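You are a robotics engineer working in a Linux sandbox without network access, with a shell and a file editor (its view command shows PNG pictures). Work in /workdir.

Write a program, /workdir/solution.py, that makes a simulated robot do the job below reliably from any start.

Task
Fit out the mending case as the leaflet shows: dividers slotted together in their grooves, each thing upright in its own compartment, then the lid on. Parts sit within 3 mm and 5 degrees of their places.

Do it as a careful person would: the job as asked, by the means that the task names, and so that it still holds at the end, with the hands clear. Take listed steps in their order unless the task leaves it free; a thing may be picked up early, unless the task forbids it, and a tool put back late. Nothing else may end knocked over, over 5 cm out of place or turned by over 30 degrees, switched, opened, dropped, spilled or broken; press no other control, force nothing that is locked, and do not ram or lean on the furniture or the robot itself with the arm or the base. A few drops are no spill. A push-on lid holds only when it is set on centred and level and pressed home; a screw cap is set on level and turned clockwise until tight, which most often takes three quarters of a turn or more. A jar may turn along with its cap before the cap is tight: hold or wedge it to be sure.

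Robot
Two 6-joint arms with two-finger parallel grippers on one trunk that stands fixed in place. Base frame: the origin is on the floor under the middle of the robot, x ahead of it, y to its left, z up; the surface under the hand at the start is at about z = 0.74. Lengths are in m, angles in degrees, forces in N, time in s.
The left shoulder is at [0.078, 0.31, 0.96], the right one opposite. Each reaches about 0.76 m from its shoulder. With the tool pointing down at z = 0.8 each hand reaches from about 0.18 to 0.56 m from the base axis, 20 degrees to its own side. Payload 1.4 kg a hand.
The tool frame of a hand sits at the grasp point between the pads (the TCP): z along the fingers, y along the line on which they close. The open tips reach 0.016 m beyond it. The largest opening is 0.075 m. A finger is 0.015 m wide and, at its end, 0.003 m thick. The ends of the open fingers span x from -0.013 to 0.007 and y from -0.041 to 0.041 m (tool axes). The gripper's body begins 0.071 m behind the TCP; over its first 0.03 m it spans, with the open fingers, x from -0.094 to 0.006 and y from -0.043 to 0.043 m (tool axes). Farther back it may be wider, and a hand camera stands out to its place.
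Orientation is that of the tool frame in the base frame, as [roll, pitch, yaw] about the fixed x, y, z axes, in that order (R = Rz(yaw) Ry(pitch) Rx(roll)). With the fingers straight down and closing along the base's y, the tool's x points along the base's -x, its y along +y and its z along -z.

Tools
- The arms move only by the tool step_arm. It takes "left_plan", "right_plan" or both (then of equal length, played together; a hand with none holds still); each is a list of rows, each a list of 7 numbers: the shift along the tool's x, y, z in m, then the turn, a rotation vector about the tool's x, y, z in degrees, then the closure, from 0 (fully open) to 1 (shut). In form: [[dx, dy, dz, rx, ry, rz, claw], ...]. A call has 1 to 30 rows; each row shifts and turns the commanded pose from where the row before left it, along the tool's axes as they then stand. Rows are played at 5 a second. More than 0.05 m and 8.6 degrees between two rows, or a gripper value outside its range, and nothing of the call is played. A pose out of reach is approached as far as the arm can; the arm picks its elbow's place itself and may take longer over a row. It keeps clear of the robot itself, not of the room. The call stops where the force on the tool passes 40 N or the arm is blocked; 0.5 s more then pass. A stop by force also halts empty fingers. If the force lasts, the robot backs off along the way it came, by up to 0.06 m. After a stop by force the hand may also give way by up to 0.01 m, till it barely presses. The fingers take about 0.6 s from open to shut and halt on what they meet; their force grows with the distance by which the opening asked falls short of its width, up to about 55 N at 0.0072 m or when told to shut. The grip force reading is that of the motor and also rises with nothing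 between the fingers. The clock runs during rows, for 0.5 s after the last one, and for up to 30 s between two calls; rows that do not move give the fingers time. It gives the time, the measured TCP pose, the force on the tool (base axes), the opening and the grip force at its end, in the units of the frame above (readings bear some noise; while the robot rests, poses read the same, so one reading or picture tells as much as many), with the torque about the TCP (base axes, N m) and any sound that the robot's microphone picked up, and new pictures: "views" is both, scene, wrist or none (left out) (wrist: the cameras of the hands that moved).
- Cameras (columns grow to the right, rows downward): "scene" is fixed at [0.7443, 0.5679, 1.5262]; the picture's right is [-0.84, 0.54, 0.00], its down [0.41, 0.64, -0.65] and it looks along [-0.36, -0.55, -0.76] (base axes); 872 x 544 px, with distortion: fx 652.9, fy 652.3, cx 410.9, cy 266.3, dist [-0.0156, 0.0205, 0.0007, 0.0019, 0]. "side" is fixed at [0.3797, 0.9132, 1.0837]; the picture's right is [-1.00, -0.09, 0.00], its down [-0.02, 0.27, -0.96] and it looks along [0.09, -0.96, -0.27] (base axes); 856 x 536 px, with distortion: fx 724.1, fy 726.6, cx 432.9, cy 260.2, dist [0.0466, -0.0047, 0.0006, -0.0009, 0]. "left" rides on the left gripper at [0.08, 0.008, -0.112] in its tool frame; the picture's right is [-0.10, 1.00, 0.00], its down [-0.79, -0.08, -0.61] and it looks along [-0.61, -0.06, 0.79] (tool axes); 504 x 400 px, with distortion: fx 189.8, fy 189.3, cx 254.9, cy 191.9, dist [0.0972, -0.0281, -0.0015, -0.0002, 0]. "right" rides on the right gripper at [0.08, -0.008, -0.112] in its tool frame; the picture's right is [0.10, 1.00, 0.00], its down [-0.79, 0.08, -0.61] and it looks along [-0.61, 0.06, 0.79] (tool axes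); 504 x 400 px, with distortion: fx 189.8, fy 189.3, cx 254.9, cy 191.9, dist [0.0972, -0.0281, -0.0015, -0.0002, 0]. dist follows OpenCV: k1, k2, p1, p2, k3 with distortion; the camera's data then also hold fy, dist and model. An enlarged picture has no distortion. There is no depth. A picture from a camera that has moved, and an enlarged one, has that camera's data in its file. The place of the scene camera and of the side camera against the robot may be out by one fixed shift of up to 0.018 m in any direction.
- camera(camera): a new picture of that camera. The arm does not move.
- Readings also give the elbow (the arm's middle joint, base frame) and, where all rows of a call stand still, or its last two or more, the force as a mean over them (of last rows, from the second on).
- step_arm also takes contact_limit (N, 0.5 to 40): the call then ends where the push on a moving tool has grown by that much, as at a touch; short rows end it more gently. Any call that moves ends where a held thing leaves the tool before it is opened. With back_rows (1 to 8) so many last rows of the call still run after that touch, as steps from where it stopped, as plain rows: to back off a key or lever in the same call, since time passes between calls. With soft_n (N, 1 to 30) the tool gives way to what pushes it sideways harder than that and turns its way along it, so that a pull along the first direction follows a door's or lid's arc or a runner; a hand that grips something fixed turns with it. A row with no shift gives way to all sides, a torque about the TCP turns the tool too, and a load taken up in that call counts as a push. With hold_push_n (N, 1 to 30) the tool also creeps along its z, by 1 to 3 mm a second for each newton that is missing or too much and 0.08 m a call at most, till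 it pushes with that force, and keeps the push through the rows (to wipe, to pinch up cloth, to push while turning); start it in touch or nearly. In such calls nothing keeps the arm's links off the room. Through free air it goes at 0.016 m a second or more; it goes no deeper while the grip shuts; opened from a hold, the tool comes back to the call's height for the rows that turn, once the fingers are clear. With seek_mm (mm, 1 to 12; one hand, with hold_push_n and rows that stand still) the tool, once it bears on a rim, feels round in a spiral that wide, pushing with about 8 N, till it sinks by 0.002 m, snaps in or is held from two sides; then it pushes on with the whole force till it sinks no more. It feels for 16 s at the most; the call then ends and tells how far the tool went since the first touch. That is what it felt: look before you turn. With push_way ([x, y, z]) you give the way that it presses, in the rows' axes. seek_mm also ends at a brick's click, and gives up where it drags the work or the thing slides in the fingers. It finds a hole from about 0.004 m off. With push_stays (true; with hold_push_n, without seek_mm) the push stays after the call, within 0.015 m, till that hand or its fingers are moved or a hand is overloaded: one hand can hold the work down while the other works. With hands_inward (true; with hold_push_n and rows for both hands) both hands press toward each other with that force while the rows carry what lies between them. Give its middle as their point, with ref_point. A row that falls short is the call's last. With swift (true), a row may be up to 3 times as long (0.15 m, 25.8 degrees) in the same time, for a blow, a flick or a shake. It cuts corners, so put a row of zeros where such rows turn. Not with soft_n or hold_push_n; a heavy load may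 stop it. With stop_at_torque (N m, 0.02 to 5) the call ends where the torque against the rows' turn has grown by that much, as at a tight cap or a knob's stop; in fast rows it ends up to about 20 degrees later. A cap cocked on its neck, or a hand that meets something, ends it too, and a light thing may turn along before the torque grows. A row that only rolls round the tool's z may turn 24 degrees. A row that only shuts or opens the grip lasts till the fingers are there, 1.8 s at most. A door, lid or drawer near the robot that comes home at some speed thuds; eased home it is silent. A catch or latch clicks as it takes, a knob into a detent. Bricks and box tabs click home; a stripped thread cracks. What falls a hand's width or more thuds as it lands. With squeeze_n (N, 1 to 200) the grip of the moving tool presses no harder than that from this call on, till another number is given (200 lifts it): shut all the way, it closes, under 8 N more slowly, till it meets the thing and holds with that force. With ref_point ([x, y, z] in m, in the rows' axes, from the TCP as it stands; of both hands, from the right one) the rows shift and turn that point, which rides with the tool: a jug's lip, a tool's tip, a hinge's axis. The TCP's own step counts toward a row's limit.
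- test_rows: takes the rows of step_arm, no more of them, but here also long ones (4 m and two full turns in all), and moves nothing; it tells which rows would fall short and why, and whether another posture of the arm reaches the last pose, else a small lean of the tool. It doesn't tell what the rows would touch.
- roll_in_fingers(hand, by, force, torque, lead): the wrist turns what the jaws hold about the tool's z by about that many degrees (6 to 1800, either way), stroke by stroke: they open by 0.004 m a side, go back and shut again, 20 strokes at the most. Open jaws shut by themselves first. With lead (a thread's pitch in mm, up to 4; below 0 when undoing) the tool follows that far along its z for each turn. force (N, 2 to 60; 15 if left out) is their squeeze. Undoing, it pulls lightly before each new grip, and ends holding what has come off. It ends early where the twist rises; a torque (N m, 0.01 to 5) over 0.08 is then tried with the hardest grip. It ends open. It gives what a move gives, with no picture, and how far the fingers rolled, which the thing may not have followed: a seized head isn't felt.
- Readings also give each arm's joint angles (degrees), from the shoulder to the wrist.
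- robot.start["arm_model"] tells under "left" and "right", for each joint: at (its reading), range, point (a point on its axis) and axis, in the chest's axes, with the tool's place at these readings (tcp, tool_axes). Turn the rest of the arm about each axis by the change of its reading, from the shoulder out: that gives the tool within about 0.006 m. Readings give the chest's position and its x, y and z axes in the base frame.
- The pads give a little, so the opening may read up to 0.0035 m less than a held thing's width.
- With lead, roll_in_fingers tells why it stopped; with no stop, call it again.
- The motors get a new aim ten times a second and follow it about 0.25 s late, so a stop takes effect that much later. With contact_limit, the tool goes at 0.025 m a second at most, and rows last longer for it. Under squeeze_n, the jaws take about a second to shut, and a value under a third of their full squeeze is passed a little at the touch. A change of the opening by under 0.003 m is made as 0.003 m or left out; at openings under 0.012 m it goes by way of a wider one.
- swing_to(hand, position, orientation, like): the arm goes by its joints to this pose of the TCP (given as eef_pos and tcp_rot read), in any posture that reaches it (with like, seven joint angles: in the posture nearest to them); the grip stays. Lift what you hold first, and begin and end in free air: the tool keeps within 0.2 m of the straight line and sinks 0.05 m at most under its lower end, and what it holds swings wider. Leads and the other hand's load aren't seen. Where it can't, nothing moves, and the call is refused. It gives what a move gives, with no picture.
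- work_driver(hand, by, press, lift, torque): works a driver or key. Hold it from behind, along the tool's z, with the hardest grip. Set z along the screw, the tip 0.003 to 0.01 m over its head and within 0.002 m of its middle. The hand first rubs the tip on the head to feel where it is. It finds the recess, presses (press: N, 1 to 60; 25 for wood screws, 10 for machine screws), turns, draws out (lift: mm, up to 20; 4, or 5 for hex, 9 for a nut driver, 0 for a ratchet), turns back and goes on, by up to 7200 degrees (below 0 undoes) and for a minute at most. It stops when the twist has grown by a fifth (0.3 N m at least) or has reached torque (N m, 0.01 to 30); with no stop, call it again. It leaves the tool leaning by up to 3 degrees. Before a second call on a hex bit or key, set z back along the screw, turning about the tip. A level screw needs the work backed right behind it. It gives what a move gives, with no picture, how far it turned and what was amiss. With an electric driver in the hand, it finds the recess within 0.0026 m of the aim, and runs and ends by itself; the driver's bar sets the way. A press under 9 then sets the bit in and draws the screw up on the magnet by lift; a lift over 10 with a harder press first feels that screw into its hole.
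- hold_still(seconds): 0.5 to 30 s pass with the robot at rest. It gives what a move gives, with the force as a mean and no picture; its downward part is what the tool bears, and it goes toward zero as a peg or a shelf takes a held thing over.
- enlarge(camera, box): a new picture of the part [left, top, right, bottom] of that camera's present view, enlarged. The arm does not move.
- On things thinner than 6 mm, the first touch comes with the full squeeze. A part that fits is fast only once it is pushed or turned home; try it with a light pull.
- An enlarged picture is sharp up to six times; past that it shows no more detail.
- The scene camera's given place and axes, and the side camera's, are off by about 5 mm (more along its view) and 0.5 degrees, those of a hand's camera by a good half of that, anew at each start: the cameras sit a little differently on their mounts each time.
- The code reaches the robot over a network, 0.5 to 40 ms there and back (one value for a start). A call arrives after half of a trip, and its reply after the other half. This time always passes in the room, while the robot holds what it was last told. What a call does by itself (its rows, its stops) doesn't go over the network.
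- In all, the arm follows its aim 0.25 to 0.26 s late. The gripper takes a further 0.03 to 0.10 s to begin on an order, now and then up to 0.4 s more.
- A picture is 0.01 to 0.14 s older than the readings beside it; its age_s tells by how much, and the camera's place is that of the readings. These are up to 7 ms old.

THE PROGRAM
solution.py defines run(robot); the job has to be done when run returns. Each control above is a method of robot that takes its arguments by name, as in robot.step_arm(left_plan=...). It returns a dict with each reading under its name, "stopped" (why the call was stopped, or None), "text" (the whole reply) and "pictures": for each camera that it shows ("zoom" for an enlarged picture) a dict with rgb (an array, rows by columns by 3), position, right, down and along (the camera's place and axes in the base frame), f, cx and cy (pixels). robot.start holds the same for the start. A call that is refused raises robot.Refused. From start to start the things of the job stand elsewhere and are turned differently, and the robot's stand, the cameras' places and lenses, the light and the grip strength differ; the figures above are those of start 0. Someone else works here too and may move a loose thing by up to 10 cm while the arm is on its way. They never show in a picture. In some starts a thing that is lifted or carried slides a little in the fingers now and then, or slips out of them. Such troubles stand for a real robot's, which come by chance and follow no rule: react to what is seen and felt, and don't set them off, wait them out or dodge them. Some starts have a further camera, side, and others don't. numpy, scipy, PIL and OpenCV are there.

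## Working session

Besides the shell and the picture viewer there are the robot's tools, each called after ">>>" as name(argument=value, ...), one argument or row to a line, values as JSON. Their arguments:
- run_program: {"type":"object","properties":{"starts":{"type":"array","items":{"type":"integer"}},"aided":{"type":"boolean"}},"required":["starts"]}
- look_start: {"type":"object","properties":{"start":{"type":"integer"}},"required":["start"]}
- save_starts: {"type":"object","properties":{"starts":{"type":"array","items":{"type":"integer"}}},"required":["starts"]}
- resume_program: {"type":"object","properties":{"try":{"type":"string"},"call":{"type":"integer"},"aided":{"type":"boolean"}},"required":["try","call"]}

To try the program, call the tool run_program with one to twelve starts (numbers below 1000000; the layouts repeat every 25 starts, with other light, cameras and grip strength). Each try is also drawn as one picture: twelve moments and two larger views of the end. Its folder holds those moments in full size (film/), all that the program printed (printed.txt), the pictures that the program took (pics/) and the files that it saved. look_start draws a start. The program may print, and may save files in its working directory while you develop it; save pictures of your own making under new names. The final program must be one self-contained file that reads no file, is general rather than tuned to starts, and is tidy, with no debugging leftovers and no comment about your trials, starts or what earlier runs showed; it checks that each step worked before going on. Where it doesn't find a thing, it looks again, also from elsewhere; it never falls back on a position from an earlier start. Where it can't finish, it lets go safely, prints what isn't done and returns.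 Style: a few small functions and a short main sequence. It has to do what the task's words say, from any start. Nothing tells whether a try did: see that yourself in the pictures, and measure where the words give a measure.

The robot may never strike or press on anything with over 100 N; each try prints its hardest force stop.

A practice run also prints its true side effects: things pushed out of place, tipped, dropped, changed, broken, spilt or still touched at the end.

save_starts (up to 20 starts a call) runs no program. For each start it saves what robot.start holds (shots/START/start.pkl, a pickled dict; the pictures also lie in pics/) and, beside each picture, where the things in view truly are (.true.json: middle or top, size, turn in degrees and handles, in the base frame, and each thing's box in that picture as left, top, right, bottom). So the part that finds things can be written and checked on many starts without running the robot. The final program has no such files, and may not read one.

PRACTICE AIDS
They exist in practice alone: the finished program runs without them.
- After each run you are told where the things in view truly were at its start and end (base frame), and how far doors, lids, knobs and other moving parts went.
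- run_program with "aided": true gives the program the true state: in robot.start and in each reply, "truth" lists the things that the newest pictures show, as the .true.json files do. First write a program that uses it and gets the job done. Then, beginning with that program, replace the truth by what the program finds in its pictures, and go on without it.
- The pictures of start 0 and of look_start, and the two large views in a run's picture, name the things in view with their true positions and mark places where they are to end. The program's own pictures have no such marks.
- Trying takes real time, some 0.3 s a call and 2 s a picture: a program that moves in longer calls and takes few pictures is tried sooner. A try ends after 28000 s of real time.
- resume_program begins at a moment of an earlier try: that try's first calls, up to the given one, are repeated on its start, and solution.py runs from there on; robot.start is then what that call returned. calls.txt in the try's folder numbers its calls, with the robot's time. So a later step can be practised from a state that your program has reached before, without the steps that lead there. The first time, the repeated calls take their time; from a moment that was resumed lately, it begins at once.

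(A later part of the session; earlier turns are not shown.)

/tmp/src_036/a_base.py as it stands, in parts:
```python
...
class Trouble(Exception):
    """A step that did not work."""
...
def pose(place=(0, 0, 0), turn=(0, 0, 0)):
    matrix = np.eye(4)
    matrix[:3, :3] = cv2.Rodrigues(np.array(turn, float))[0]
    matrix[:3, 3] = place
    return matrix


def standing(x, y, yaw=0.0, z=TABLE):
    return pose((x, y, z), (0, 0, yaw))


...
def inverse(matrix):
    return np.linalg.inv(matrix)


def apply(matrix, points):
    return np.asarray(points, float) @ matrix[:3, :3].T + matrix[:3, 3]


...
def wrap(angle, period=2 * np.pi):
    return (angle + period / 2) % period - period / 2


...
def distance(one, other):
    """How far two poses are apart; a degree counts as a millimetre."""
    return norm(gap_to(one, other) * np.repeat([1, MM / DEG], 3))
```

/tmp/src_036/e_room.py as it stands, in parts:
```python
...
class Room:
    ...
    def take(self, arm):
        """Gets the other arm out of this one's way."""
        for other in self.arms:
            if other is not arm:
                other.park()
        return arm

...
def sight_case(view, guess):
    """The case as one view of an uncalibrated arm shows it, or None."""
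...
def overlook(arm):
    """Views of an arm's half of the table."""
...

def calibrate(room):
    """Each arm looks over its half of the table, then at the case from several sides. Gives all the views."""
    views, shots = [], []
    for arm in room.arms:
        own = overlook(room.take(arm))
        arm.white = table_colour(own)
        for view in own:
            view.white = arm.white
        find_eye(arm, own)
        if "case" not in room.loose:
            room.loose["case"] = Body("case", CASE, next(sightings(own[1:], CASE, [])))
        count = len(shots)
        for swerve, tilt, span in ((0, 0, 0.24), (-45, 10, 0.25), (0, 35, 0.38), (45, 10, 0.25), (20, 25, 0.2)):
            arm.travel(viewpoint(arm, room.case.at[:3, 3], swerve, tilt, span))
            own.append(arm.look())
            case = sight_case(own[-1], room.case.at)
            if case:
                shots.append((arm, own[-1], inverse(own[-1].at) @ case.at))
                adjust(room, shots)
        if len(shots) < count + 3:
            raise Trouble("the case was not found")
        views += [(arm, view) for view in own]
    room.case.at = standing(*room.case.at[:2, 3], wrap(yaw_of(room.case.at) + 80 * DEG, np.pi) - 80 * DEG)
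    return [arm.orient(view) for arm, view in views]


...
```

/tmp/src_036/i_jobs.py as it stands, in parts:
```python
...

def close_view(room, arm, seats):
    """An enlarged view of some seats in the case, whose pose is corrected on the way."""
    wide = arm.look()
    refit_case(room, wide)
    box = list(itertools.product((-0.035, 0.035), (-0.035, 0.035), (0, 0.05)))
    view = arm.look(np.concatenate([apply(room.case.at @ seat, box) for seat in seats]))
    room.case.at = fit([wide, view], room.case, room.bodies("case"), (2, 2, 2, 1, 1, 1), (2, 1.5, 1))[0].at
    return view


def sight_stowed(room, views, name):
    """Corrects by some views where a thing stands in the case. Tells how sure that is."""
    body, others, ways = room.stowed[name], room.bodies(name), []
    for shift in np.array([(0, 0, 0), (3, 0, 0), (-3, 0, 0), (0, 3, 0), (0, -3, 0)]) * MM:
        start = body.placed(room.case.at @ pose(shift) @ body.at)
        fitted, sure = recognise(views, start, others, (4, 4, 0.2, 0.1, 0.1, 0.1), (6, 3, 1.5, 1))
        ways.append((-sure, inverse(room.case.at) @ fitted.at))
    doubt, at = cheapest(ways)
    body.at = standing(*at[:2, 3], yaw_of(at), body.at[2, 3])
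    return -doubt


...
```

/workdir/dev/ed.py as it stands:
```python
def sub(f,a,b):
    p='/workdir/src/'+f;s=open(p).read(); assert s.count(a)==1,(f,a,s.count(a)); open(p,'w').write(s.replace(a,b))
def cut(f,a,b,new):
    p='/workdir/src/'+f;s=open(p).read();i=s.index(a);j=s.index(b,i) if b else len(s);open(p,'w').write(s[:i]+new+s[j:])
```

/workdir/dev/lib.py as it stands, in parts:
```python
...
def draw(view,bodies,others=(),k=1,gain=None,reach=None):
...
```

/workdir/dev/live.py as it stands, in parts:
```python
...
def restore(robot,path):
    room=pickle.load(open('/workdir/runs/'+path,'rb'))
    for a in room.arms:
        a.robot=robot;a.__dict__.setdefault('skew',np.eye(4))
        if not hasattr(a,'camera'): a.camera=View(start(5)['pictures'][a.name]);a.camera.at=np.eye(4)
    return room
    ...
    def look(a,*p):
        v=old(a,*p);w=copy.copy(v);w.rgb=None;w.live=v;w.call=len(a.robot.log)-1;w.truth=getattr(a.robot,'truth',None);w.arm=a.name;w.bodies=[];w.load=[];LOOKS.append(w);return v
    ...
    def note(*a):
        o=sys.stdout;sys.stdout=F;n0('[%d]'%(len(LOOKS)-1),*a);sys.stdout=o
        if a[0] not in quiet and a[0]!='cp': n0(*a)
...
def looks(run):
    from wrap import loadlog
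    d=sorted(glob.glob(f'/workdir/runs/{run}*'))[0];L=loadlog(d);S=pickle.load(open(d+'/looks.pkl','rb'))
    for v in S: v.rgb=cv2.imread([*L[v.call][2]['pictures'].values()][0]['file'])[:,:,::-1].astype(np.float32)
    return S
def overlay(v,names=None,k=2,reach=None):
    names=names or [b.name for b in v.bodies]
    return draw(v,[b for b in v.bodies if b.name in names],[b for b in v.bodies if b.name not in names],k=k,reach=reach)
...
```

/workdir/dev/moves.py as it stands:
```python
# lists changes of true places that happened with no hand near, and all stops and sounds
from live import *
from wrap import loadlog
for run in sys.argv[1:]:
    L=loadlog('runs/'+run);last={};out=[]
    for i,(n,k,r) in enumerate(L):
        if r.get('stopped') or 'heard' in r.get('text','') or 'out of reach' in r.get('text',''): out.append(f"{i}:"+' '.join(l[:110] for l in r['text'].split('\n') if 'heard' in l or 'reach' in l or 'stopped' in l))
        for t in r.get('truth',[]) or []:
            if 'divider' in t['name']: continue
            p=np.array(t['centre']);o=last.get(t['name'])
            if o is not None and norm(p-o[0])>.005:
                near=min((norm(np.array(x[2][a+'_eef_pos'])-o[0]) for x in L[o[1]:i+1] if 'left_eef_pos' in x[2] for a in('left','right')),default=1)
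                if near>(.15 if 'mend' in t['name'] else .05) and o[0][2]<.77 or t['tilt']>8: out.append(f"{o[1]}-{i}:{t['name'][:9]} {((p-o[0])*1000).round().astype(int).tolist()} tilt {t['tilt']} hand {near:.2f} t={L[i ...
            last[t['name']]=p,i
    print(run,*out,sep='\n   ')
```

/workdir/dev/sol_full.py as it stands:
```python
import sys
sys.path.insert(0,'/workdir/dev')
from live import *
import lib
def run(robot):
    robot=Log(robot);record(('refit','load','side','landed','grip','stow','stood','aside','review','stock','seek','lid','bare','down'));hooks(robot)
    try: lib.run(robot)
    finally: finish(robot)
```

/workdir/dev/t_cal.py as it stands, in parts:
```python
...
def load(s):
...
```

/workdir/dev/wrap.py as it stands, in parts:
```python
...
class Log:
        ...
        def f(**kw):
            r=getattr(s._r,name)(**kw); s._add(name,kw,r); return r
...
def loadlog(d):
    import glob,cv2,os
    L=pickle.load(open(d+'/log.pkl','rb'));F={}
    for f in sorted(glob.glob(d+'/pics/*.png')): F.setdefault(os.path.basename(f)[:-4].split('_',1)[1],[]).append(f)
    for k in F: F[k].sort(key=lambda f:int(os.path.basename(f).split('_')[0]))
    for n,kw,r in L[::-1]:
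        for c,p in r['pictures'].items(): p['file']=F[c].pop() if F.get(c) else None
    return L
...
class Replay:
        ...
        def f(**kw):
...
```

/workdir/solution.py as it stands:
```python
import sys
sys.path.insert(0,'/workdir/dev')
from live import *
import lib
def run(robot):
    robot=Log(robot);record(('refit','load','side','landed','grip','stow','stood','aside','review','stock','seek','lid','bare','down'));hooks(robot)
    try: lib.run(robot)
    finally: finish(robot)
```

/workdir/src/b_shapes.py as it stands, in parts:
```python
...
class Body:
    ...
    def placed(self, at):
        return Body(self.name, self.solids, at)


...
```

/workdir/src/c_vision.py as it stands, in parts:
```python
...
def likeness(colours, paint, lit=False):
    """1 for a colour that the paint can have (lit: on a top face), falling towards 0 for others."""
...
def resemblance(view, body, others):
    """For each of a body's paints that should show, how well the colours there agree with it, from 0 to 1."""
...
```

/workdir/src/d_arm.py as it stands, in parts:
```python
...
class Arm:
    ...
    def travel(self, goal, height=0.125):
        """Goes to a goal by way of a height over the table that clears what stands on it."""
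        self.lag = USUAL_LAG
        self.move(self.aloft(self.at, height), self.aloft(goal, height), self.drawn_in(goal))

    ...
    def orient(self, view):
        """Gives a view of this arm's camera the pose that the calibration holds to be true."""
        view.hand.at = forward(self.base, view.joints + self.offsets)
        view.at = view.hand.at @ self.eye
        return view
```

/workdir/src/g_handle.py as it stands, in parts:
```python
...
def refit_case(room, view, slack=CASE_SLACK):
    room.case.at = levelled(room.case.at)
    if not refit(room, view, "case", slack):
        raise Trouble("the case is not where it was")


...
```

```bash
cd /workdir && cat src/g_handle.py
```

```text
# ---------------------------------------------------------------- taking and placing by sight

CASE_SLACK, SLIDING_SLACK = (8, 8, 6, 2, 2, 3), (4, 4, 0.1, 0.05, 0.05, 1.5)


def refit(room, view, name, slack):
    """Corrects the pose of a loose body by one view; tells whether the view shows it there."""
    body = room.loose[name]
    fitted, sure = recognise([view], body, room.bodies(name), slack)
    note("refit", name, (fitted.at - body.at)[:3, 3] / MM, turn_of(inverse(body.at) @ fitted.at) / DEG, sure)
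    if sure > 0.3:
        body.at = fitted.at
    return sure > 0.3


def refit_case(room, view, slack=CASE_SLACK):
    room.case.at = levelled(room.case.at)
    if not refit(room, view, "case", slack):
        raise Trouble("the case is not where it was")


def reach_for(room, arm, name, hold, width, slack):
    """Puts the open fingers round a loose body. hold is the hand's pose in the body's frame."""
    body = room.loose[name]
    body.at = levelled(body.at)
    room.take(arm).grip(width)
    arm.travel(raised(body.at @ hold, 0.045))
    for attempt in range(4):
        view = arm.look()
        shaded = attempt and name in THINGS  # between the fingers only a thing's colour may show, not its outline
        if not (refit(room, view, name, slack) or shaded and max(resemblance(view, body, room.bodies(name))) > 0.3):
            raise Trouble(f"the {name} is not where it was")
        if not (attempt or room.fresh or in_place(room, view)):
            raise Trouble("something has been moved")
        goal = body.at @ hold
        if attempt and distance(arm.at, goal) < 2.5 * MM:
            return
        if not attempt:
            arm.move(arm.drawn_in(raised(goal, 0.045)))
        arm.sink(goal, 2 * MM)


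def take_up(room, arm, body, width, squeeze):
    """Shuts the fingers on a body that is so wide."""
    arm.grip(0, squeeze)
    note("grip", body.name, arm.width / MM)
    if not -5 * MM < arm.width - width < 3 * MM:
        raise Trouble(f"the fingers missed the {body.name}")
    at = inverse(arm.at) @ body.at
    at[1, 3] = 0
    arm.load, arm.source = body.placed(at), arm.at
    room.loose.pop(body.name, None)
    room.stowed.pop(body.name, None)


def refit_load(room, arm, views, slack):
    """Corrects by some views how the load sits in the fingers."""
    load, others = arm.held()[0], room.bodies(arm.load.name)
    fitted, found = fit(views, load, others, slack, (8, 4, 2, 1.5), pivot=apply(inverse(arm.load.at), PAD))
    note("load", load.name, (inverse(load.at) @ fitted.at)[:3, 3] / MM, turn_of(inverse(load.at) @ fitted.at) / DEG, found)
    if found < 0.15:
        raise Trouble(f"the {load.name} is not seen in the fingers")
    arm.load.at = inverse(arm.at) @ fitted.at


SHIFTS = np.array([0, 0, 0, -0.5, 0.5, 0, -1, 1, 0, -0.5, 0.5, -1.5, 1.5, 0, -1, 1, -2, 2, 0, 0]) * MM


def watch(room, arm, worker):
    """Brings an arm's camera to where it is clear of the working hand and sees no side of the case edge-on."""
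    ways = []
    for swerve in range(15, 66, 10):
        at = viewpoint(arm, room.case.at[:3, 3], -arm.side * swerve, 35, 0.42)
        space = norm(apply(at, [(0, 0, 0), -TOOL / 2]) - apply(worker, -TOOL)).min()
        eye = (inverse(room.case.at) @ at @ arm.eye)[:3, 3]
        slants = (np.abs(eye[:2]) - (0.108, 0.078)) / norm(eye)
        ways.append((8 * max(0, 0.14 - space) + np.maximum(0, 0.14 - np.abs(slants - 0.12)).sum() + swerve / 1000, at))
    arm.travel(cheapest(ways)[1])
    arm.skew = np.eye(4)


def side_view(room, arm, slack=CASE_SLACK):
    """An enlarged view of the case and of what is over it, with the case taken to stand where it is known to."""
    view = arm.look(apply(room.case.at, list(itertools.product((-0.11, 0.11), (-0.08, 0.08), (0, 0.08)))))
    view.move(arm.skew)
    case, found = fit([view], *room.whole("case"), slack, (14, 7, 3, 2, 1.5))
    note("side", (case.at - room.case.at)[:3, 3] / MM, turn_of(inverse(room.case.at) @ case.at) / DEG, found)
    if found < 0.3:
        raise Trouble("the case is not where it was")
    view.move(room.case.at @ inverse(case.at))
    arm.skew = room.case.at @ inverse(case.at) @ arm.skew
    return view


def offsets(room, arm, seat):
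    """How far each corner of the load is from where it would be at a pose in the case's frame."""
    corners = np.concatenate([solid.corners for solid in arm.load.solids])
    return apply(inverse(room.case.at) @ arm.held()[0].at, corners) - apply(seat, corners)


def misfit(room, arm, seat, slack, watcher=None):
    """The load's offsets from a seat by new views: the hand's own, and the watching arm's if there is one."""
    views = [arm.look()]
    refit_case(room, views[0])
    refit_load(room, arm, views + ([side_view(room, watcher)] if watcher else []), slack)
    return offsets(room, arm, seat)


def hand_for(room, arm, seat, height=0.0):
    """The hand's pose that has the load at a height over a pose in the case's frame."""
    return room.case.at @ raised(seat, height) @ inverse(arm.load.at)


def find_mouth(room, arm, seat, mouth, measure):
    """Pecks with the load at a close-fitting seat until it is in the seat's mouth, so high over the seat."""
    for attempt, shift in enumerate(SHIFTS):
        aim = seat @ pose((shift, 0, 0))
        arm.sink(hand_for(room, arm, aim, mouth + 4 * MM), 0.9 * MM)
        if norm(measure(aim)[:, :2]).max() < (1.3 + 0.08 * attempt) * MM:
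            arm.move(hand_for(room, arm, aim, mouth - 8 * MM), pace=0.005)
            note("landed", offsets(room, arm, seat).mean(0) / MM)
            if offsets(room, arm, seat)[:, 2].mean() < mouth - 4 * MM:
                return
    raise Trouble(f"the {arm.load.name} does not go in")


def work_in(room, arm, seat, mouth, home, measure):
    """Works the load into a close-fitting seat, until it is seen less than a height (home) over its bottom."""
    find_mouth(room, arm, seat, mouth, measure)
    for attempt, push in enumerate(np.array([6, 6, 10, 16, 22]) * MM):
        arm.move(hand_for(room, arm, seat, -push), pace=0.005)
        if attempt:
            arm.tremble()
        heights = measure(seat)[:, 2]
        if max(heights.mean(), heights.max() - MM) < home + 0.4 * MM * attempt:
            return
    raise Trouble(f"the {arm.load.name} does not go home")


def let_go(arm, gap):
    """Opens the fingers by a gap on each side. Gives the body that they held."""
    body, width = arm.held()[0], min(arm.width + 2 * gap, FULL_WIDTH)
    arm.grip(width)
    if arm.load and arm.width < width - 2 * MM:
        arm.grip(0, 25)
        raise Trouble(f"the fingers have no room to let go of the {body.name}")
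    arm.load = None
    return body


# ---------------------------------------------------------------- the small things

# How high up the fingertips take a thing and how wide it is there, in mm.
GRIPS = dict.fromkeys(THINGS, (25, 28))
GRIPS.update({"pin pot": (25, 30), "wax": (24, 30), "stand": (29.5, 11.5), "thimble": (4, 19)})
MIDDLE = np.array([0.3, 0])  # where both arms reach with ease
OPEN_GAP, FREE_GAP = 10 * MM, 3.5 * MM
THING_SLACK, HELD_THING_SLACK = (8, 8, 3, 0.1, 0.1, 0.1), (3, 0.5, 2, 0.5, 4, 0.1)


def plan_carry(room, name, place):
    """The easiest way to take a thing to a place: its unease, the arm and the hand's poses at both ends."""
    height, width = np.array(GRIPS[name]) * MM
    ends = (room.body(name).at[:3, 3], OPEN_GAP if name in room.loose else FREE_GAP), (place, FREE_GAP)
    ways = []
    for arm, tilt in itertools.product([arm for arm in room.arms if not arm.load], np.arange(0, 51, 5) * DEG):
        first, last = (best_grasp(arm, spot + (0, 0, height), tilt, width + 2 * gap, room.bodies(name))
                       for spot, gap in ends)
        ways.append((first[0] + last[0] + (tilt / DEG - 20) ** 2 / 600, arm, first[1], last[1]))
    return cheapest(ways)


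def pick_thing(room, arm, name, at):
    """Takes a thing with the hand as in a pose."""
    thing, width = room.loose[name], GRIPS[name][1] * MM
    thing.at = standing(*thing.at[:2, 3], yaw_of(at) + np.pi)
    reach_for(room, arm, name, inverse(thing.at) @ at, width + 2 * OPEN_GAP, THING_SLACK)
    take_up(room, arm, thing, width, 25)


def free_spots(room, name, keep_clear, near):
    """Bare places where a thing would be in nothing's way, the handiest first."""
    spots = GRID[::5, ::5][room.bare[::5, ::5] & (GRID[::5, ::5, 0] > TRUNK[0] + 0.09)]
    taken = np.concatenate([keep_clear[keep_clear[:, 2] < TABLE + 0.06],
                            *(apply(body.at, dots(body.solids, 0.02)) for body in room.bodies(name))])
    space = cKDTree(taken[:, :2]).query(spots)[0]
    span = np.min([norm(spots - arm.base[:2]) for arm in room.arms], axis=0)
    cost = norm(spots - near) + 3 * np.maximum(0.06 - space, 0) + 3 * np.maximum(span - 0.42, 0)
    order = [i for i in np.argsort(cost) if space[i] > 0.04 and span[i] > 0.24]
    return [np.append(spots[i], TABLE) for i in order[:60:3]]


def landing(room, arm, place):
    """The easiest pose for the held thing to stand in at a place, and its unease."""
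    name = arm.load.name
    height, width = np.array(GRIPS[name]) * MM
    tilt = np.arccos(-arm.load.at[2, 2])
    cost, at = best_grasp(arm, place + (0, 0, height), tilt, width + 2 * FREE_GAP, room.bodies(name))
    return cost, standing(*place[:2], yaw_of(at) + np.pi, place[2])


def looks_bare(room, view, place):
    """Tells whether a view shows nothing but the table round a place."""
    pixels = view.pixels(place + np.mgrid[-20:21:5, -20:21:5, :1].reshape(3, -1).T * MM)
    shown = sample(view.uncovered(room.bodies()), pixels[:, None])[:, 0] > 0.5
    note("bare", shown.sum(), (likeness(view.colours(pixels[:, None])[shown], "table") < 0.2).sum())
    return (likeness(view.colours(pixels[:, None])[shown], "table") < 0.2).sum() < 8


def stand_down(room, arm, places):
    """Stands the held thing on the first of some places on the table that the arm reaches and sees to be bare."""
    for place in places:
        cost, at = landing(room, arm, place)
        if cost == np.inf:
            continue
        arm.travel(raised(at, 0.055) @ inverse(arm.load.at))
        view = arm.look()
        refit_load(room, arm, [view], HELD_THING_SLACK)
        if looks_bare(room, view, place):
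            arm.sink(raised(at, -2 * MM) @ inverse(arm.load.at))
            thing = let_go(arm, OPEN_GAP)
            room.loose[thing.name] = thing.placed(levelled(thing.at))
            arm.rise(0.045)
            return
    raise Trouble(f"there is no room for the {arm.load.name}")


def set_aside(room, name, keep_clear, near):
    """Moves a thing to a free place of the table near a point."""
    places = free_spots(room, name, keep_clear, near)
    for i, place in enumerate(places):
        cost, arm, first, _ = plan_carry(room, name, place)
        if cost < np.inf:
            note("aside", name, place, cost, arm.name)
            pick_thing(room, arm, name, first)
            return stand_down(room, arm, places[i:])
    raise Trouble(f"there is no room to set the {name} aside")


def make_room(room, points):
    """Sets aside the things that stand too near to some points."""
    things = room.things()
    for thing, gap in zip(things, gaps(points, things)):
        if gap < 12 * MM:
            set_aside(room, thing.name, points, thing.at[:2, 3])
```

```bash
cd /workdir && cat src/a_base.py; dev/py dev/moves.py $(cd runs; ls -d 036* 040*) 2>&1 | cut -c1-170 | head -70
```

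```text
"""Fits out the mending case: dividers, twelve things, the thimble and the lid."""
import functools
import itertools
import statistics

import cv2
import numpy as np
from scipy.optimize import least_squares
from scipy.spatial import ConvexHull, cKDTree
from scipy.spatial.transform import Rotation

MM = 0.001
DEG = np.pi / 180
TABLE = 0.74


class Trouble(Exception):
    """A step that did not work."""


# ---------------------------------------------------------------- poses (4 x 4 matrices)

def pose(place=(0, 0, 0), turn=(0, 0, 0)):
    matrix = np.eye(4)
    matrix[:3, :3] = cv2.Rodrigues(np.array(turn, float))[0]
    matrix[:3, 3] = place
    return matrix


def standing(x, y, yaw=0.0, z=TABLE):
    return pose((x, y, z), (0, 0, yaw))


def levelled(matrix):
    return standing(*matrix[:2, 3], yaw_of(matrix))


def inverse(matrix):
    return np.linalg.inv(matrix)


def apply(matrix, points):
    return np.asarray(points, float) @ matrix[:3, :3].T + matrix[:3, 3]


def turn_of(matrix):
    return Rotation.from_matrix(matrix[:3, :3]).as_rotvec()


def yaw_of(matrix):
    return np.arctan2(matrix[1, 0], matrix[0, 0])


def wrap(angle, period=2 * np.pi):
    return (angle + period / 2) % period - period / 2


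def norm(vectors):
    return np.linalg.norm(vectors, axis=-1)


def gap_to(goal, at):
    """The shift and the turn on the spot, in the room's axes, that take a pose to a goal."""
    return np.append((goal - at)[:3, 3], turn_of(goal @ inverse(at)))


def shifted(at, gap):
    return pose(at[:3, 3] + gap[:3], gap[3:]) @ pose(-at[:3, 3]) @ at


def distance(one, other):
    """How far two poses are apart; a degree counts as a millimetre."""
    return norm(gap_to(one, other) * np.repeat([1, MM / DEG], 3))
036_start103
036_start105
036_start106
036_start107
036_start108
036_start113
   57-58:purple ne [-18, -70, 0] tilt 0 hand 0.07 t=144.5
036_start121
040_start313
   274-275:grey darn [-48, -21, 0] tilt 0 hand 0.07 t=522.8
   276-277:grey darn [-10, -5, 0] tilt 0 hand 0.12 t=525.3
040_start314
040_start315
040_start316
   339-340:black dar [209, 253, 51] tilt 2 hand 0.05 t=627.6
040_start317
040_start318
040_start319
040_start320
040_start321
   32-33:mending c [-39, 19, 0] tilt 0 hand 0.15 t=71.9
040_start322
040_start323
```

```bash
cd /workdir && python3 - <<'EOF'
import sys; sys.path.insert(0,'dev')
from ed import *
import inspect,ed; print(inspect.getsource(ed))
EOF
grep -n "stood\|setback\|Setback\|TROUBLE" runs/040_start317/notes.txt runs/040_start317/printed.txt | head -30
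```

```text
def sub(f,a,b):
    p='/workdir/src/'+f;s=open(p).read(); assert s.count(a)==1,(f,a,s.count(a)); open(p,'w').write(s.replace(a,b))
def cut(f,a,b,new):
    p='/workdir/src/'+f;s=open(p).read();i=s.index(a);j=s.index(b,i) if b else len(s);open(p,'w').write(s[:i]+new+s[j:])

runs/040_start317/notes.txt:150:[88] stood grey wool [ 0.2 -2.1  0. ] 0.73
runs/040_start317/notes.txt:154:[90] stood grey wool [0.454 0.691 0.   ] 0.79
runs/040_start317/notes.txt:165:[95] stood brown wool [-3.2 -2.   0. ] 0.82
runs/040_start317/notes.txt:169:[97] stood brown wool [-0.7 -1.2  0. ] 0.73
runs/040_start317/notes.txt:180:[102] stood blue wool [ 6.4 -6.5  0. ] 0.36
runs/040_start317/notes.txt:222:[127] stood blue wool [ 1.  -0.1  0. ] 0.64
runs/040_start317/notes.txt:233:[132] stood black wool [1.5 0.3 0. ] 0.77
runs/040_start317/notes.txt:245:[138] stood red button tube [-1.4 -1.6  0. ] 0.63
runs/040_start317/notes.txt:249:[140] stood red button tube [-1.7 -0.9  0. ] 0.66
runs/040_start317/notes.txt:253:[142] stood red button tube [-0.611  0.876  0.   ] 0.60
runs/040_start317/notes.txt:264:[147] stood white button tube [0.676 0.772 0.   ] 0.59
runs/040_start317/notes.txt:275:[152] stood green button tube [0.774 0.081 0.   ] 0.60
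runs/040_start317/notes.txt:286:[157] stood needle case [-0.804  0.237  0.   ] 0.36
runs/040_start317/notes.txt:297:[162] stood pin pot [ 0.203 -0.052  0.   ] 0.45
runs/040_start317/notes.txt:308:[167] stood wax [ 0.6 -1.2  0. ] 0.50
runs/040_start317/notes.txt:319:[172] stood chalk [0.166 0.653 0.   ] 0.25
runs/040_start317/notes.txt:330:[177] stood stand [0.267 0.582 0.   ] 0.24
runs/040_start317/notes.txt:342:[183] stood thimble [-0.453  0.687  0.   ] 0.42
runs/040_start317/printed.txt:1:TROUBLE stow blue wool look 102
runs/040_start317/printed.txt:3:Setback: the blue wool does not come down in its place.
```

```bash
cd /workdir && python3 - <<'EOF'
import sys; sys.path.insert(0,'dev')
from ed import *
sub('e_room.py','''def calibrate(room):
    """Each arm looks over its half of the table, then at the case from several sides. Gives all the views."""
    views, shots = [], []
    for arm in room.arms:
        own = overlook(room.take(arm))
''','''def has_stayed(room, arm, view, seen):
    """Tells whether the case still stands where a view saw it, by a new view from the same place."""
    room.take(arm).travel(arm.orient(view).hand.at)
    case = sight_case(arm.look(), view.at @ seen)
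    return case is not None and distance(case.at, view.at @ seen) < 10 * MM


def calibrate(room):
    """Each arm looks over its half of the table, then at the case from several sides. Gives all the views."""
    views, shots = [], []
    room.loose.clear()
    for arm in room.arms:
        arm.offsets = np.zeros(6)
        own = overlook(room.take(arm))
''')
sub('e_room.py','''        views += [(arm, view) for view in own]
    room.case.at''','''        views += [(arm, view) for view in own]
    if not has_stayed(room, *shots[0]):
        raise Trouble("the case has been moved")
    room.case.at''')
sub('e_room.py','''    return case is not None and distance''','''    note("stayed", distance(case.at, view.at @ seen) / MM if case else None)
    return case is not None and distance''')
EOF
dev/py - <<'EOF'
from live import *
S=looks('040_start317')
v=S[102];print(v.size,v.focal,[b.name for b in v.bodies],v.load)
room=restore(None,'040_start317/'+[f for f in os.listdir('runs/040_start317') if f.startswith('room_t')][0])
print(room.stowed.keys(), room.right.load and room.right.load.name, room.left.load and room.left.load.name, v.arm)
w=S[101];print([b.name for b in w.bodies],w.load)
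cv2.imwrite('view/a.png',overlay(v,['blue wool','case'],k=1))
EOF
```

```text
[504 396] [572.8 572.8] [] []
dict_keys(['grey wool', 'brown wool']) blue wool None right
['case', 'lid', 'rack', 'black wool', 'red button tube', 'white button tube', 'green button tube', 'needle case', 'pin pot', 'wax', 'chalk', 'stand', 'thimble', 'grey wool', 'brown wool', 'blue wool'] []
```

View /workdir/view/a.png

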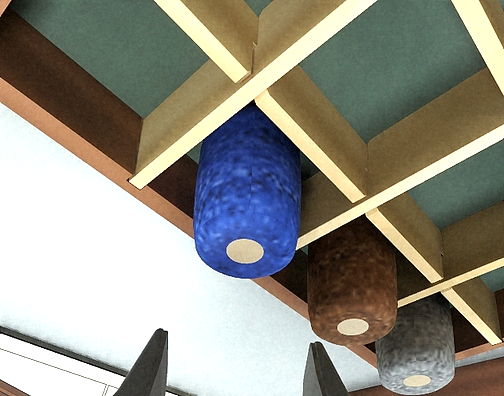

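```bash
cd /workdir && dev/py - <<'EOF'
from live import *
S=looks('040_start317')
v=S[102];w=S[101]
B={b.name:b for b in w.bodies}
case=B['case'];others=[b for b in w.bodies if b.name!='case']
case2=fit([w,v],case,others,(2,2,2,1,1,1),(2,1.5,1))[0]
print((inverse(case.at)@case2.at)[:3,3]/MM)
mv=case2.at@inverse(case.at)
bodies=[case2]+[b.placed(mv@b.at) if 'wool' in b.name and b.name!='black wool' else b for b in others]
blue=[b for b in bodies if b.name=='blue wool'][0];rest=[b for b in bodies if b is not blue]
ims=[draw(v,[blue],rest,k=1)]
for shift in np.array([(0,0,0),(3,0,0),(-3,0,0),(0,3,0),(0,-3,0)])*MM:
    st=blue.placed(case2.at@pose(shift)@inverse(case2.at)@blue.at)
    f,found=fit([v],st,rest,(4,4,.2,.1,.1,.1),(6,3,1.5,1))
    print(shift/MM,((inverse(case2.at)@f.at)-(inverse(case2.at)@blue.at))[:3,3]/MM,found,resemblance(v,f,rest))
    ims.append(draw(v,[f],rest,k=1))
t=v.tones
for p in[(250,170),(230,210),(270,220),(215,250),(245,250),(225,130),(120,250),(280,265)]: print(p,t[p[1]-2:p[1]+3,p[0]-2:p[0]+3].mean((0,1)).round(),likeness(t[p[1]-2:p[1]+3,p[0]-2:p[0]+3].mean((0,1))[None],'blue').round(2))
cv2.imwrite('view/a.png',np.vstack([np.hstack(ims[:3]),np.hstack(ims[3:])]))
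EOF
```

```text
[-0.01  0.   -0.02]
[0. 0. 0.] [ 6.36 -6.46 -0.05] 0.4745762711864407 [np.float32(0.76218736), np.float32(0.70350224)]
[3. 0. 0.] [ 6.38 -6.41 -0.04] 0.4166666666666667 [np.float32(0.7648001), np.float32(0.70258754)]
[-3.  0.  0.] [ 1.29 -0.8  -0.  ] 0.3088235294117647 [np.float32(0.14286798), np.float32(0.64403355)]
[0. 3. 0.] [ 1.27 -0.76 -0.  ] 0.3235294117647059 [np.float32(0.13344075), np.float32(0.6440591)]
[ 0. -3.  0.] [ 6.38 -6.59 -0.04] 0.4745762711864407 [np.float32(0.7027999), np.float32(0.70817095)]
(250, 170) [24. 34. 73.] [0.99]
(230, 210) [25. 37. 80.] [0.94]
(270, 220) [ 32.  50. 104.] [0.32]
(215, 250) [26. 35. 70.] [0.69]
(245, 250) [104.  92.  75.] [0.]
(225, 130) [13. 19. 46.] [0.96]
(120, 250) [101. 101. 101.] [0.]
(280, 265) [28. 41. 87.] [0.83]
```

View /workdir/view/a.png

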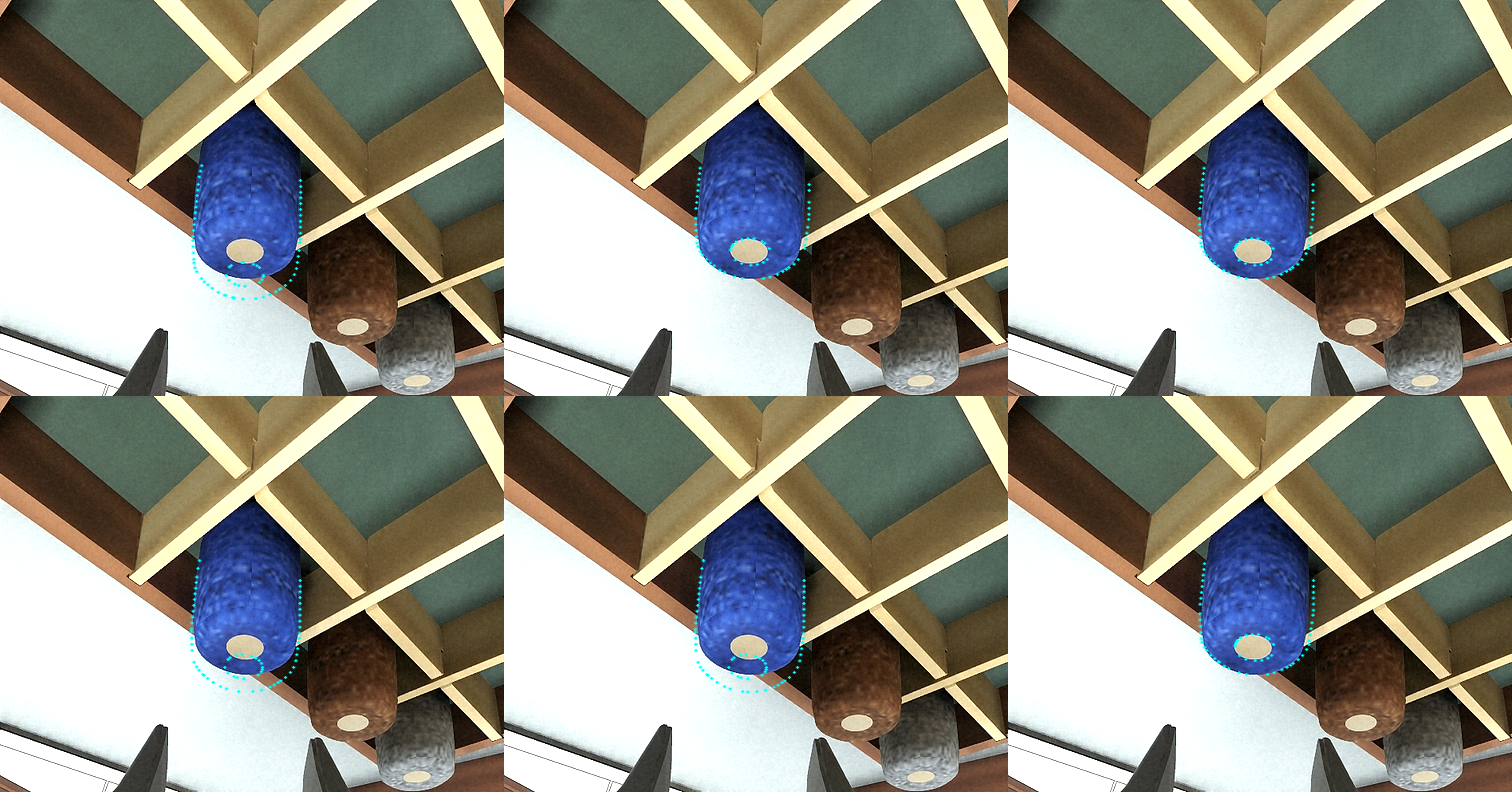

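```bash
cd /workdir && dev/py - <<'EOF'
from live import *
S=looks('040_start317')
for i in (95,97,100,101,102,103,104):
    v=S[i]
    T=v.truth;C=[t for t in T if t['name']=='mending case']
    if not C: print(i,'no case',[t['name'] for t in T]);continue
    C=standing(*C[0]['centre'][:2],wrap(C[0]['yaw']*DEG+80*DEG,np.pi)-80*DEG)
    for t in T:
        if 'darn' in t['name']: print(i,t['name'],(apply(inverse(C),t['centre'])*1000).round(1),t['tilt'],t['size'])
v=S[102];w=S[101]
cv2.imwrite('view/a.png',np.hstack([draw(v,[b for b in w.bodies if b.name in('blue wool','brown wool','grey wool')],[b for b in w.bodies if 'wool' not in b.name],k=1),draw(v,[b for b in w.bodies if b.name in('case',)],[b for b in w.bodies if b.name!='case'],k=1)]))
EOF
sed -n 170,185p runs/040_start317/notes.txt
```

```text
95 grey darning wool [-72.2  45.3  27. ] 0 [0.029, 0.028, 0.042]
95 brown darning wool [-28.3  42.5  27. ] 0 [0.029, 0.028, 0.042]
95 blue darning wool [ 119.8 -127.1   21. ] 0 [0.029, 0.028, 0.042]
95 black darning wool [  44.3 -213.8   21. ] 0 [0.029, 0.028, 0.042]
97 grey darning wool [-72.2  45.3  27. ] 0 [0.029, 0.028, 0.042]
97 brown darning wool [-25.2  43.4  27. ] 0 [0.029, 0.028, 0.042]
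97 blue darning wool [ 119.8 -127.1   21. ] 0 [0.029, 0.028, 0.042]
97 black darning wool [  44.3 -213.8   21. ] 0 [0.029, 0.028, 0.042]
100 grey darning wool [-72.2  45.3  27. ] 0 [0.029, 0.028, 0.042]
100 brown darning wool [-25.2  43.4  27. ] 0 [0.029, 0.028, 0.042]
100 blue darning wool [21.7 42.6 69. ] 1 [0.029, 0.028, 0.042]
100 black darning wool [  44.3 -213.8   21. ] 0 [0.029, 0.028, 0.042]
101 grey darning wool [-72.2  45.3  27. ] 0 [0.029, 0.028, 0.042]
101 brown darning wool [-25.2  43.4  27. ] 0 [0.029, 0.028, 0.042]
101 blue darning wool [23.8 44.6 27. ] 0 [0.029, 0.028, 0.042]
101 black darning wool [  44.3 -213.8   21. ] 0 [0.029, 0.028, 0.042]
102 grey darning wool [-72.2  45.3  27. ] 0 [0.029, 0.028, 0.042]
102 brown darning wool [-25.2  43.4  27. ] 0 [0.029, 0.028, 0.042]
102 blue darning wool [23.8 44.6 27. ] 0 [0.029, 0.028, 0.042]
102 black darning wool [  44.3 -213.8   21. ] 0 [0.029, 0.028, 0.042]
103 grey darning wool [-71.2  45.2  27. ] 0 [0.029, 0.028, 0.042]
103 brown darning wool [-24.2  43.4  27. ] 0 [0.029, 0.028, 0.042]
103 blue darning wool [  77.8 -129.4   76. ] 0 [0.029, 0.028, 0.042]
103 black darning wool [  45.3 -213.8   21. ] 0 [0.029, 0.028, 0.042]
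104 grey darning wool [-71.2  45.2  27. ] 0 [0.029, 0.028, 0.042]
104 brown darning wool [-24.2  43.4  27. ] 0 [0.029, 0.028, 0.042]
104 blue darning wool [  82.6 -136.5   21. ] 0 [0.029, 0.028, 0.042]
104 black darning wool [  45.3 -213.8   21. ] 0 [0.029, 0.028, 0.042]
[97] cp stow brown wool
[97] cp s9 call 267 cpu 72 real 604
[97] stow blue wool 0.73 right 30.00
[98] refit blue wool [ 0.4  3.8 -1.6] [-0.    -0.005  0.   ] 0.84
[99] refit blue wool [ 0.364 -0.566  0.211] [-0.001 -0.003 -0.   ] 0.87
[99] grip blue wool 27.90
[100] refit case [ 0.  -1.5  0.2] [0.149 0.266 0.072] 0.81
[100] load blue wool [ 0.193 -0.105 -0.288] [-0.02  -0.967  0.   ] 1.00
[100] down blue wool 0.31 0.68 29.36
[101] refit case [-0.533  0.543  0.506] [0.227 0.249 0.011] 0.84
[102] stood blue wool [ 6.4 -6.5  0. ] 0.36
[102] grip blue wool 27.50
[102] down blue wool -0.10 18.53 47.57
[102] checkpoint t10 call 291 cpu 77 real 669
[103] load blue wool [ 9.8 -0.2  1.1] [-0.  -3.9  0. ] 0.97
[103] bare 81 0
```

View /workdir/view/a.png

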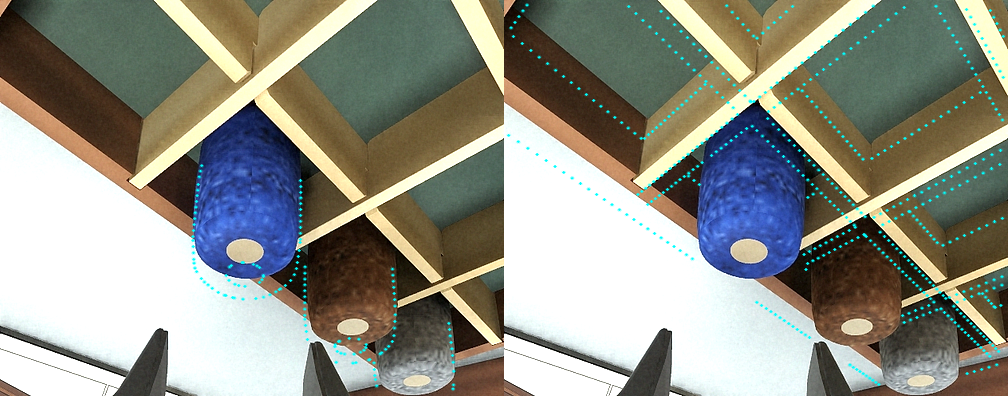

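```bash
cd /workdir && dev/py - <<'EOF'
from live import *
from wrap import loadlog
S=looks('040_start317');L=loadlog('runs/040_start317')
for i in (96,97,101,102):
    n,k,r=L[S[i].call];p=[*r['pictures'].values()][0]
    print(i,n,k,{a:b for a,b in p.items() if a not in('rgb','file')},[ (a,r[a]) for a in r if a.startswith('right_e') or a=='t' or a=='right_tcp_rot'])
    print(S[i].at[:3,3],S[i].joints/DEG)
for j in range(S[101].call-3,S[102].call+2):
    n,k,r=L[j];print(j,n,str(k)[:100],r.get('t'),r.get('right_eef_pos'),r.get('right_tcp_rot'),r['text'][:150].replace('\n',' | '))
cv2.imwrite('view/a.png',overlay(S[101],['case','blue wool'],k=2))
EOF
```

```text
96 camera {'camera': 'left'} {'position': array([0.48, 0.14, 0.89]), 'right': array([0.7 , 0.71, 0.09]), 'down': array([ 0.27, -0.37,  0.89]), 'along': array([ 0.66, -0.6 , -0.45]), 'f': 189.8, 'cx': 254.9, 'cy': 191.9, 'fy': 189.3, 'dist': array([ 0.1 , -0.03, -0.  , -0.  ,  0.  ]), 'model': 'radial', 'age_s': 0.022} []
[0.48 0.12 0.89] [-25.4   59.1   53.47  41.76   3.88  13.77]
97 enlarge {'camera': 'left', 'box': [188, 57, 312, 187]} {'position': array([0.48, 0.14, 0.89]), 'right': array([0.7 , 0.71, 0.09]), 'down': array([ 0.27, -0.37,  0.89]), 'along': array([ 0.67, -0.6 , -0.45]), 'f': 600.9, 'cx': 267.0, 'cy': 410.8, 'age_s': 0.045} []
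[0.48 0.12 0.89] [-25.4   59.1   53.47  41.76   3.88  13.77]
101 camera {'camera': 'right'} {'position': array([ 0.47, -0.07,  0.89]), 'right': array([-0.69,  0.72, -0.04]), 'down': array([0.22, 0.26, 0.94]), 'along': array([ 0.69,  0.64, -0.34]), 'f': 189.8, 'cx': 254.9, 'cy': 191.9, 'fy': 189.3, 'dist': array([ 0.1 , -0.03, -0.  , -0.  ,  0.  ]), 'model': 'radial', 'age_s': 0.028} []
[ 0.48 -0.1   0.88] [30.95 61.72 46.85 39.33 -4.68 -6.31]
102 enlarge {'camera': 'right', 'box': [191, 48, 322, 185]} {'position': array([ 0.47, -0.07,  0.89]), 'right': array([-0.69,  0.72, -0.04]), 'down': array([0.22, 0.26, 0.94]), 'along': array([ 0.69,  0.64, -0.34]), 'f': 572.8, 'cx': 247.3, 'cy': 415.9, 'age_s': 0.021} []
[ 0.48 -0.1   0.88] [30.95 61.72 46.85 39.33 -4.68 -6.31]
280 step_arm {'right_plan': [[0.0014, -0.0003, 0.0023, -0.05, 0.02, 0.03, 1.0], [0.0009, -0.0003, 0.0014, -0.03,  526.2 [0.5669, 0.015, 0.7972] [179.3, 32.7, -141.6] t: 526.2 | left_eef_pos: [0.2194, 0.4495, 0.9294] | left_tcp_rot: [179.9, -0.3, -139.9] | left_ft_force: [0.6, 0.2, -0.5] | left_wrist_torque: [0.02, 0.02, -0
281 step_arm {'right_plan': [[-0.0, 0.0, 0.0, -0.0, 0.0, -0.0, 0.5346666666666666], [-0.0, 0.0, 0.0, -0.0, 0.0, - 527.1 [0.5662, 0.0138, 0.7934] [179.3, 32.5, -141.6] t: 527.1 | left_eef_pos: [0.2194, 0.4494, 0.9294] | left_tcp_rot: [179.9, -0.3, -139.9] | left_ft_force: [0.2, 0.3, 0.5] | left_mean force: [0.13, 0.41, -0.61
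282 step_arm {'right_plan': [[-0.0059, 0.0001, -0.0101, -0.01, 0.02, 0.01, 0.5346666666666666], [-0.0059, 0.0, -0 528.8 [0.5651, 0.013, 0.8372] [179.3, 32.4, -141.6] t: 528.8 | left_eef_pos: [0.2194, 0.4494, 0.9294] | left_tcp_rot: [179.9, -0.3, -139.9] | left_ft_force: [0.0, 0.8, -0.2] | left_wrist_torque: [0.02, 0.0, -0.
283 camera {'camera': 'right'} None None None taken
284 enlarge {'camera': 'right', 'box': [191, 48, 322, 185]} None None None 3.02 times; it has an f, cx and cy of its own
285 step_arm {'right_plan': [[0.0109, -0.0005, 0.0084, 0.02, -0.54, -0.04, 0.5346666666666666], [0.0066, -0.0002, 532.5 [0.5591, 0.0069, 0.7966] [179.3, 33.7, -141.7] t: 532.5 | left_eef_pos: [0.2195, 0.4495, 0.9295] | left_tcp_rot: [179.9, -0.3, -139.9] | left_ft_force: [0.8, 0.8, -0.3] | left_wrist_torque: [0.01, 0.03, 0.
```

View /workdir/view/a.png

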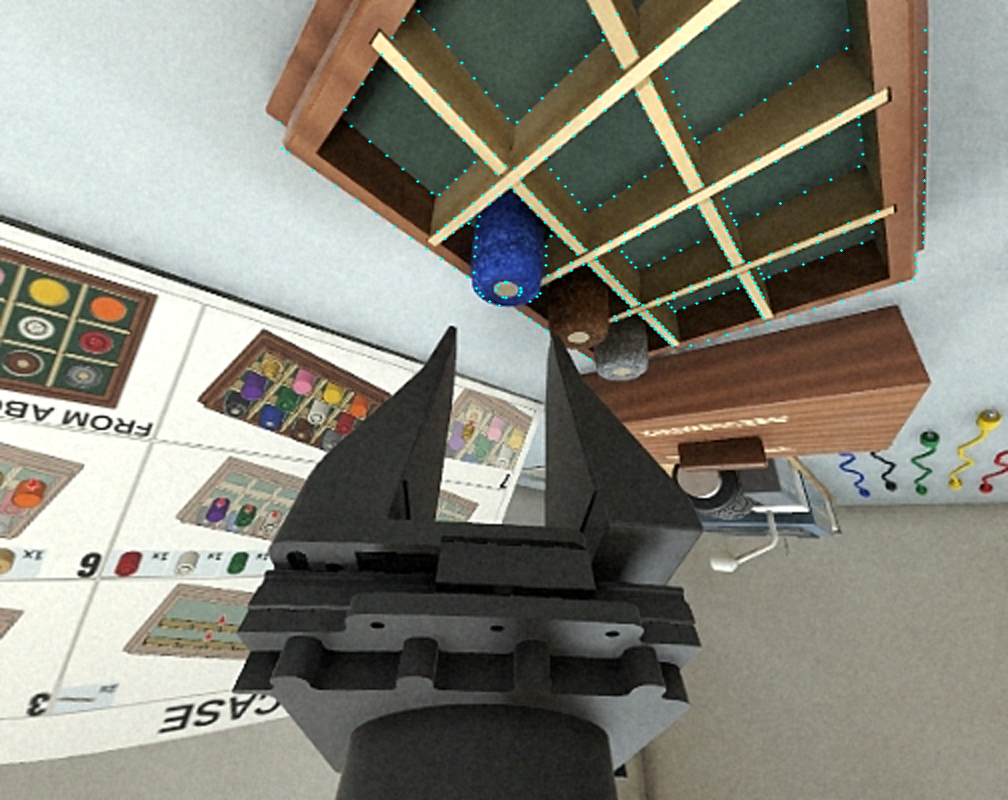

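```bash
cd /workdir && cat > dev/t_zoom.py <<'EOF'
from live import *
from wrap import loadlog
from multiprocessing import Pool
def one(run):
    S=looks(run);L=loadlog('runs/'+run);out=[]
    for i in range(20,len(S)-1):
        w,v=S[i],S[i+1]
        if v.call==w.call+1 and v.arm==w.arm and L[v.call][0]=='enlarge' and L[w.call][0]=='camera' and w.bodies:
            case=[b for b in w.bodies if b.name=='case'][0];others=[b for b in w.bodies if b.name!='case']
            c,f=fit([w,v],case,others,(2,2,2,1,1,1),(2,1.5,1))
            out.append((i+1,f,fit([v],c,others,(.1,.1,.1,.1,.1,.1),(1.5,))[1]))
            for x in(w,v): x.__dict__.pop('tones',None)
    return run,out
if __name__=='__main__':
    runs=sorted(os.path.basename(p) for p in glob.glob('runs/040*')+glob.glob('runs/036*') if os.path.exists(p+'/looks.pkl') and '321' not in p)
    with Pool(2) as P:
        for run,o in P.imap(one,runs):
            o=np.array(o);k=np.argsort(o[:,2])[:3]
            print(run,len(o),'joint min/med %.2f %.2f'%(o[:,1].min(),np.median(o[:,1])),'zoom med %.2f'%np.median(o[:,2]),[(int(a),round(b,2),round(c,2)) for a,b,c in o[k].tolist()],flush=True)
EOF
time dev/py dev/t_zoom.py
```

```text
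036_start103 20 joint min/med 0.80 0.91 zoom med 0.92 [(167, 0.8, 0.79), (165, 0.8, 0.81), (99, 0.9, 0.87)]
036_start105 19 joint min/med 0.87 0.91 zoom med 0.94 [(154, 0.87, 0.87), (152, 0.88, 0.88), (106, 0.89, 0.88)]
036_start106 17 joint min/med 0.83 0.93 zoom med 0.94 [(149, 0.83, 0.79), (159, 0.89, 0.84), (103, 0.92, 0.89)]
036_start107 19 joint min/med 0.85 0.93 zoom med 0.94 [(140, 0.85, 0.81), (146, 0.86, 0.84), (161, 0.9, 0.89)]
036_start108 26 joint min/med 0.87 0.91 zoom med 0.92 [(150, 0.87, 0.87), (152, 0.87, 0.87), (164, 0.87, 0.87)]
036_start113 24 joint min/med 0.63 0.91 zoom med 0.94 [(171, 0.8, 0.75), (188, 0.85, 0.85), (190, 0.85, 0.85)]
036_start121 20 joint min/med 0.80 0.90 zoom med 0.91 [(152, 0.85, 0.84), (126, 0.85, 0.85), (150, 0.85, 0.85)]
040_start313 23 joint min/med 0.81 0.90 zoom med 0.94 [(191, 0.81, 0.78), (193, 0.82, 0.82), (170, 0.88, 0.87)]
040_start314 20 joint min/med 0.81 0.90 zoom med 0.92 [(157, 0.81, 0.81), (176, 0.84, 0.83), (178, 0.85, 0.85)]
040_start315 22 joint min/med 0.84 0.91 zoom med 0.93 [(170, 0.84, 0.84), (165, 0.87, 0.87), (174, 0.87, 0.88)]
040_start316 23 joint min/med 0.78 0.91 zoom med 0.92 [(161, 0.78, 0.75), (151, 0.83, 0.82), (153, 0.83, 0.84)]
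040_start317 26 joint min/med 0.42 0.90 zoom med 0.92 [(102, 0.42, 0.03), (152, 0.85, 0.84), (185, 0.85, 0.85)]
040_start318 28 joint min/med 0.83 0.90 zoom med 0.90 [(147, 0.83, 0.79), (175, 0.85, 0.85), (167, 0.86, 0.87)]
040_start319 20 joint min/med 0.88 0.91 zoom med 0.93 [(154, 0.88, 0.87), (156, 0.88, 0.88), (152, 0.89, 0.89)]
040_start320 20 joint min/med 0.85 0.91 zoom med 0.93 [(166, 0.85, 0.84), (164, 0.88, 0.88), (148, 0.87, 0.89)]
040_start322 21 joint min/med 0.80 0.90 zoom med 0.91 [(92, 0.84, 0.8), (136, 0.8, 0.82), (118, 0.86, 0.86)]
040_start323 25 joint min/med 0.84 0.91 zoom med 0.93 [(138, 0.84, 0.82), (161, 0.87, 0.85), (163, 0.87, 0.87)]
real	1m52.890s
user	3m31.376s
sys	0m5.680s
```

```bash
cd /workdir && python3 - <<'EOF'
import sys; sys.path.insert(0,'dev')
from ed import *
cut('i_jobs.py','def close_view','def sight_stowed','''def close_view(room, arm, seats):
    """An enlarged view of some seats in the case, whose pose is corrected on the way."""
    box = list(itertools.product((-0.035, 0.035), (-0.035, 0.035), (0, 0.05)))
    for _ in range(3):
        wide = arm.look()
        refit_case(room, wide)
        view = arm.look(np.concatenate([apply(room.case.at @ seat, box) for seat in seats]))
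        room.case.at = fit([wide, view], room.case, room.bodies("case"), (2, 2, 2, 1, 1, 1), (2, 1.5, 1))[0].at
        if fit([view], room.case, room.bodies("case"), [0.1] * 6, [1.5])[1] > 0.4:
            return view
    raise Trouble("the two views of the case do not agree")


''')
EOF
cp dev/sol_full.py solution.py
```

```text
(no output)
```

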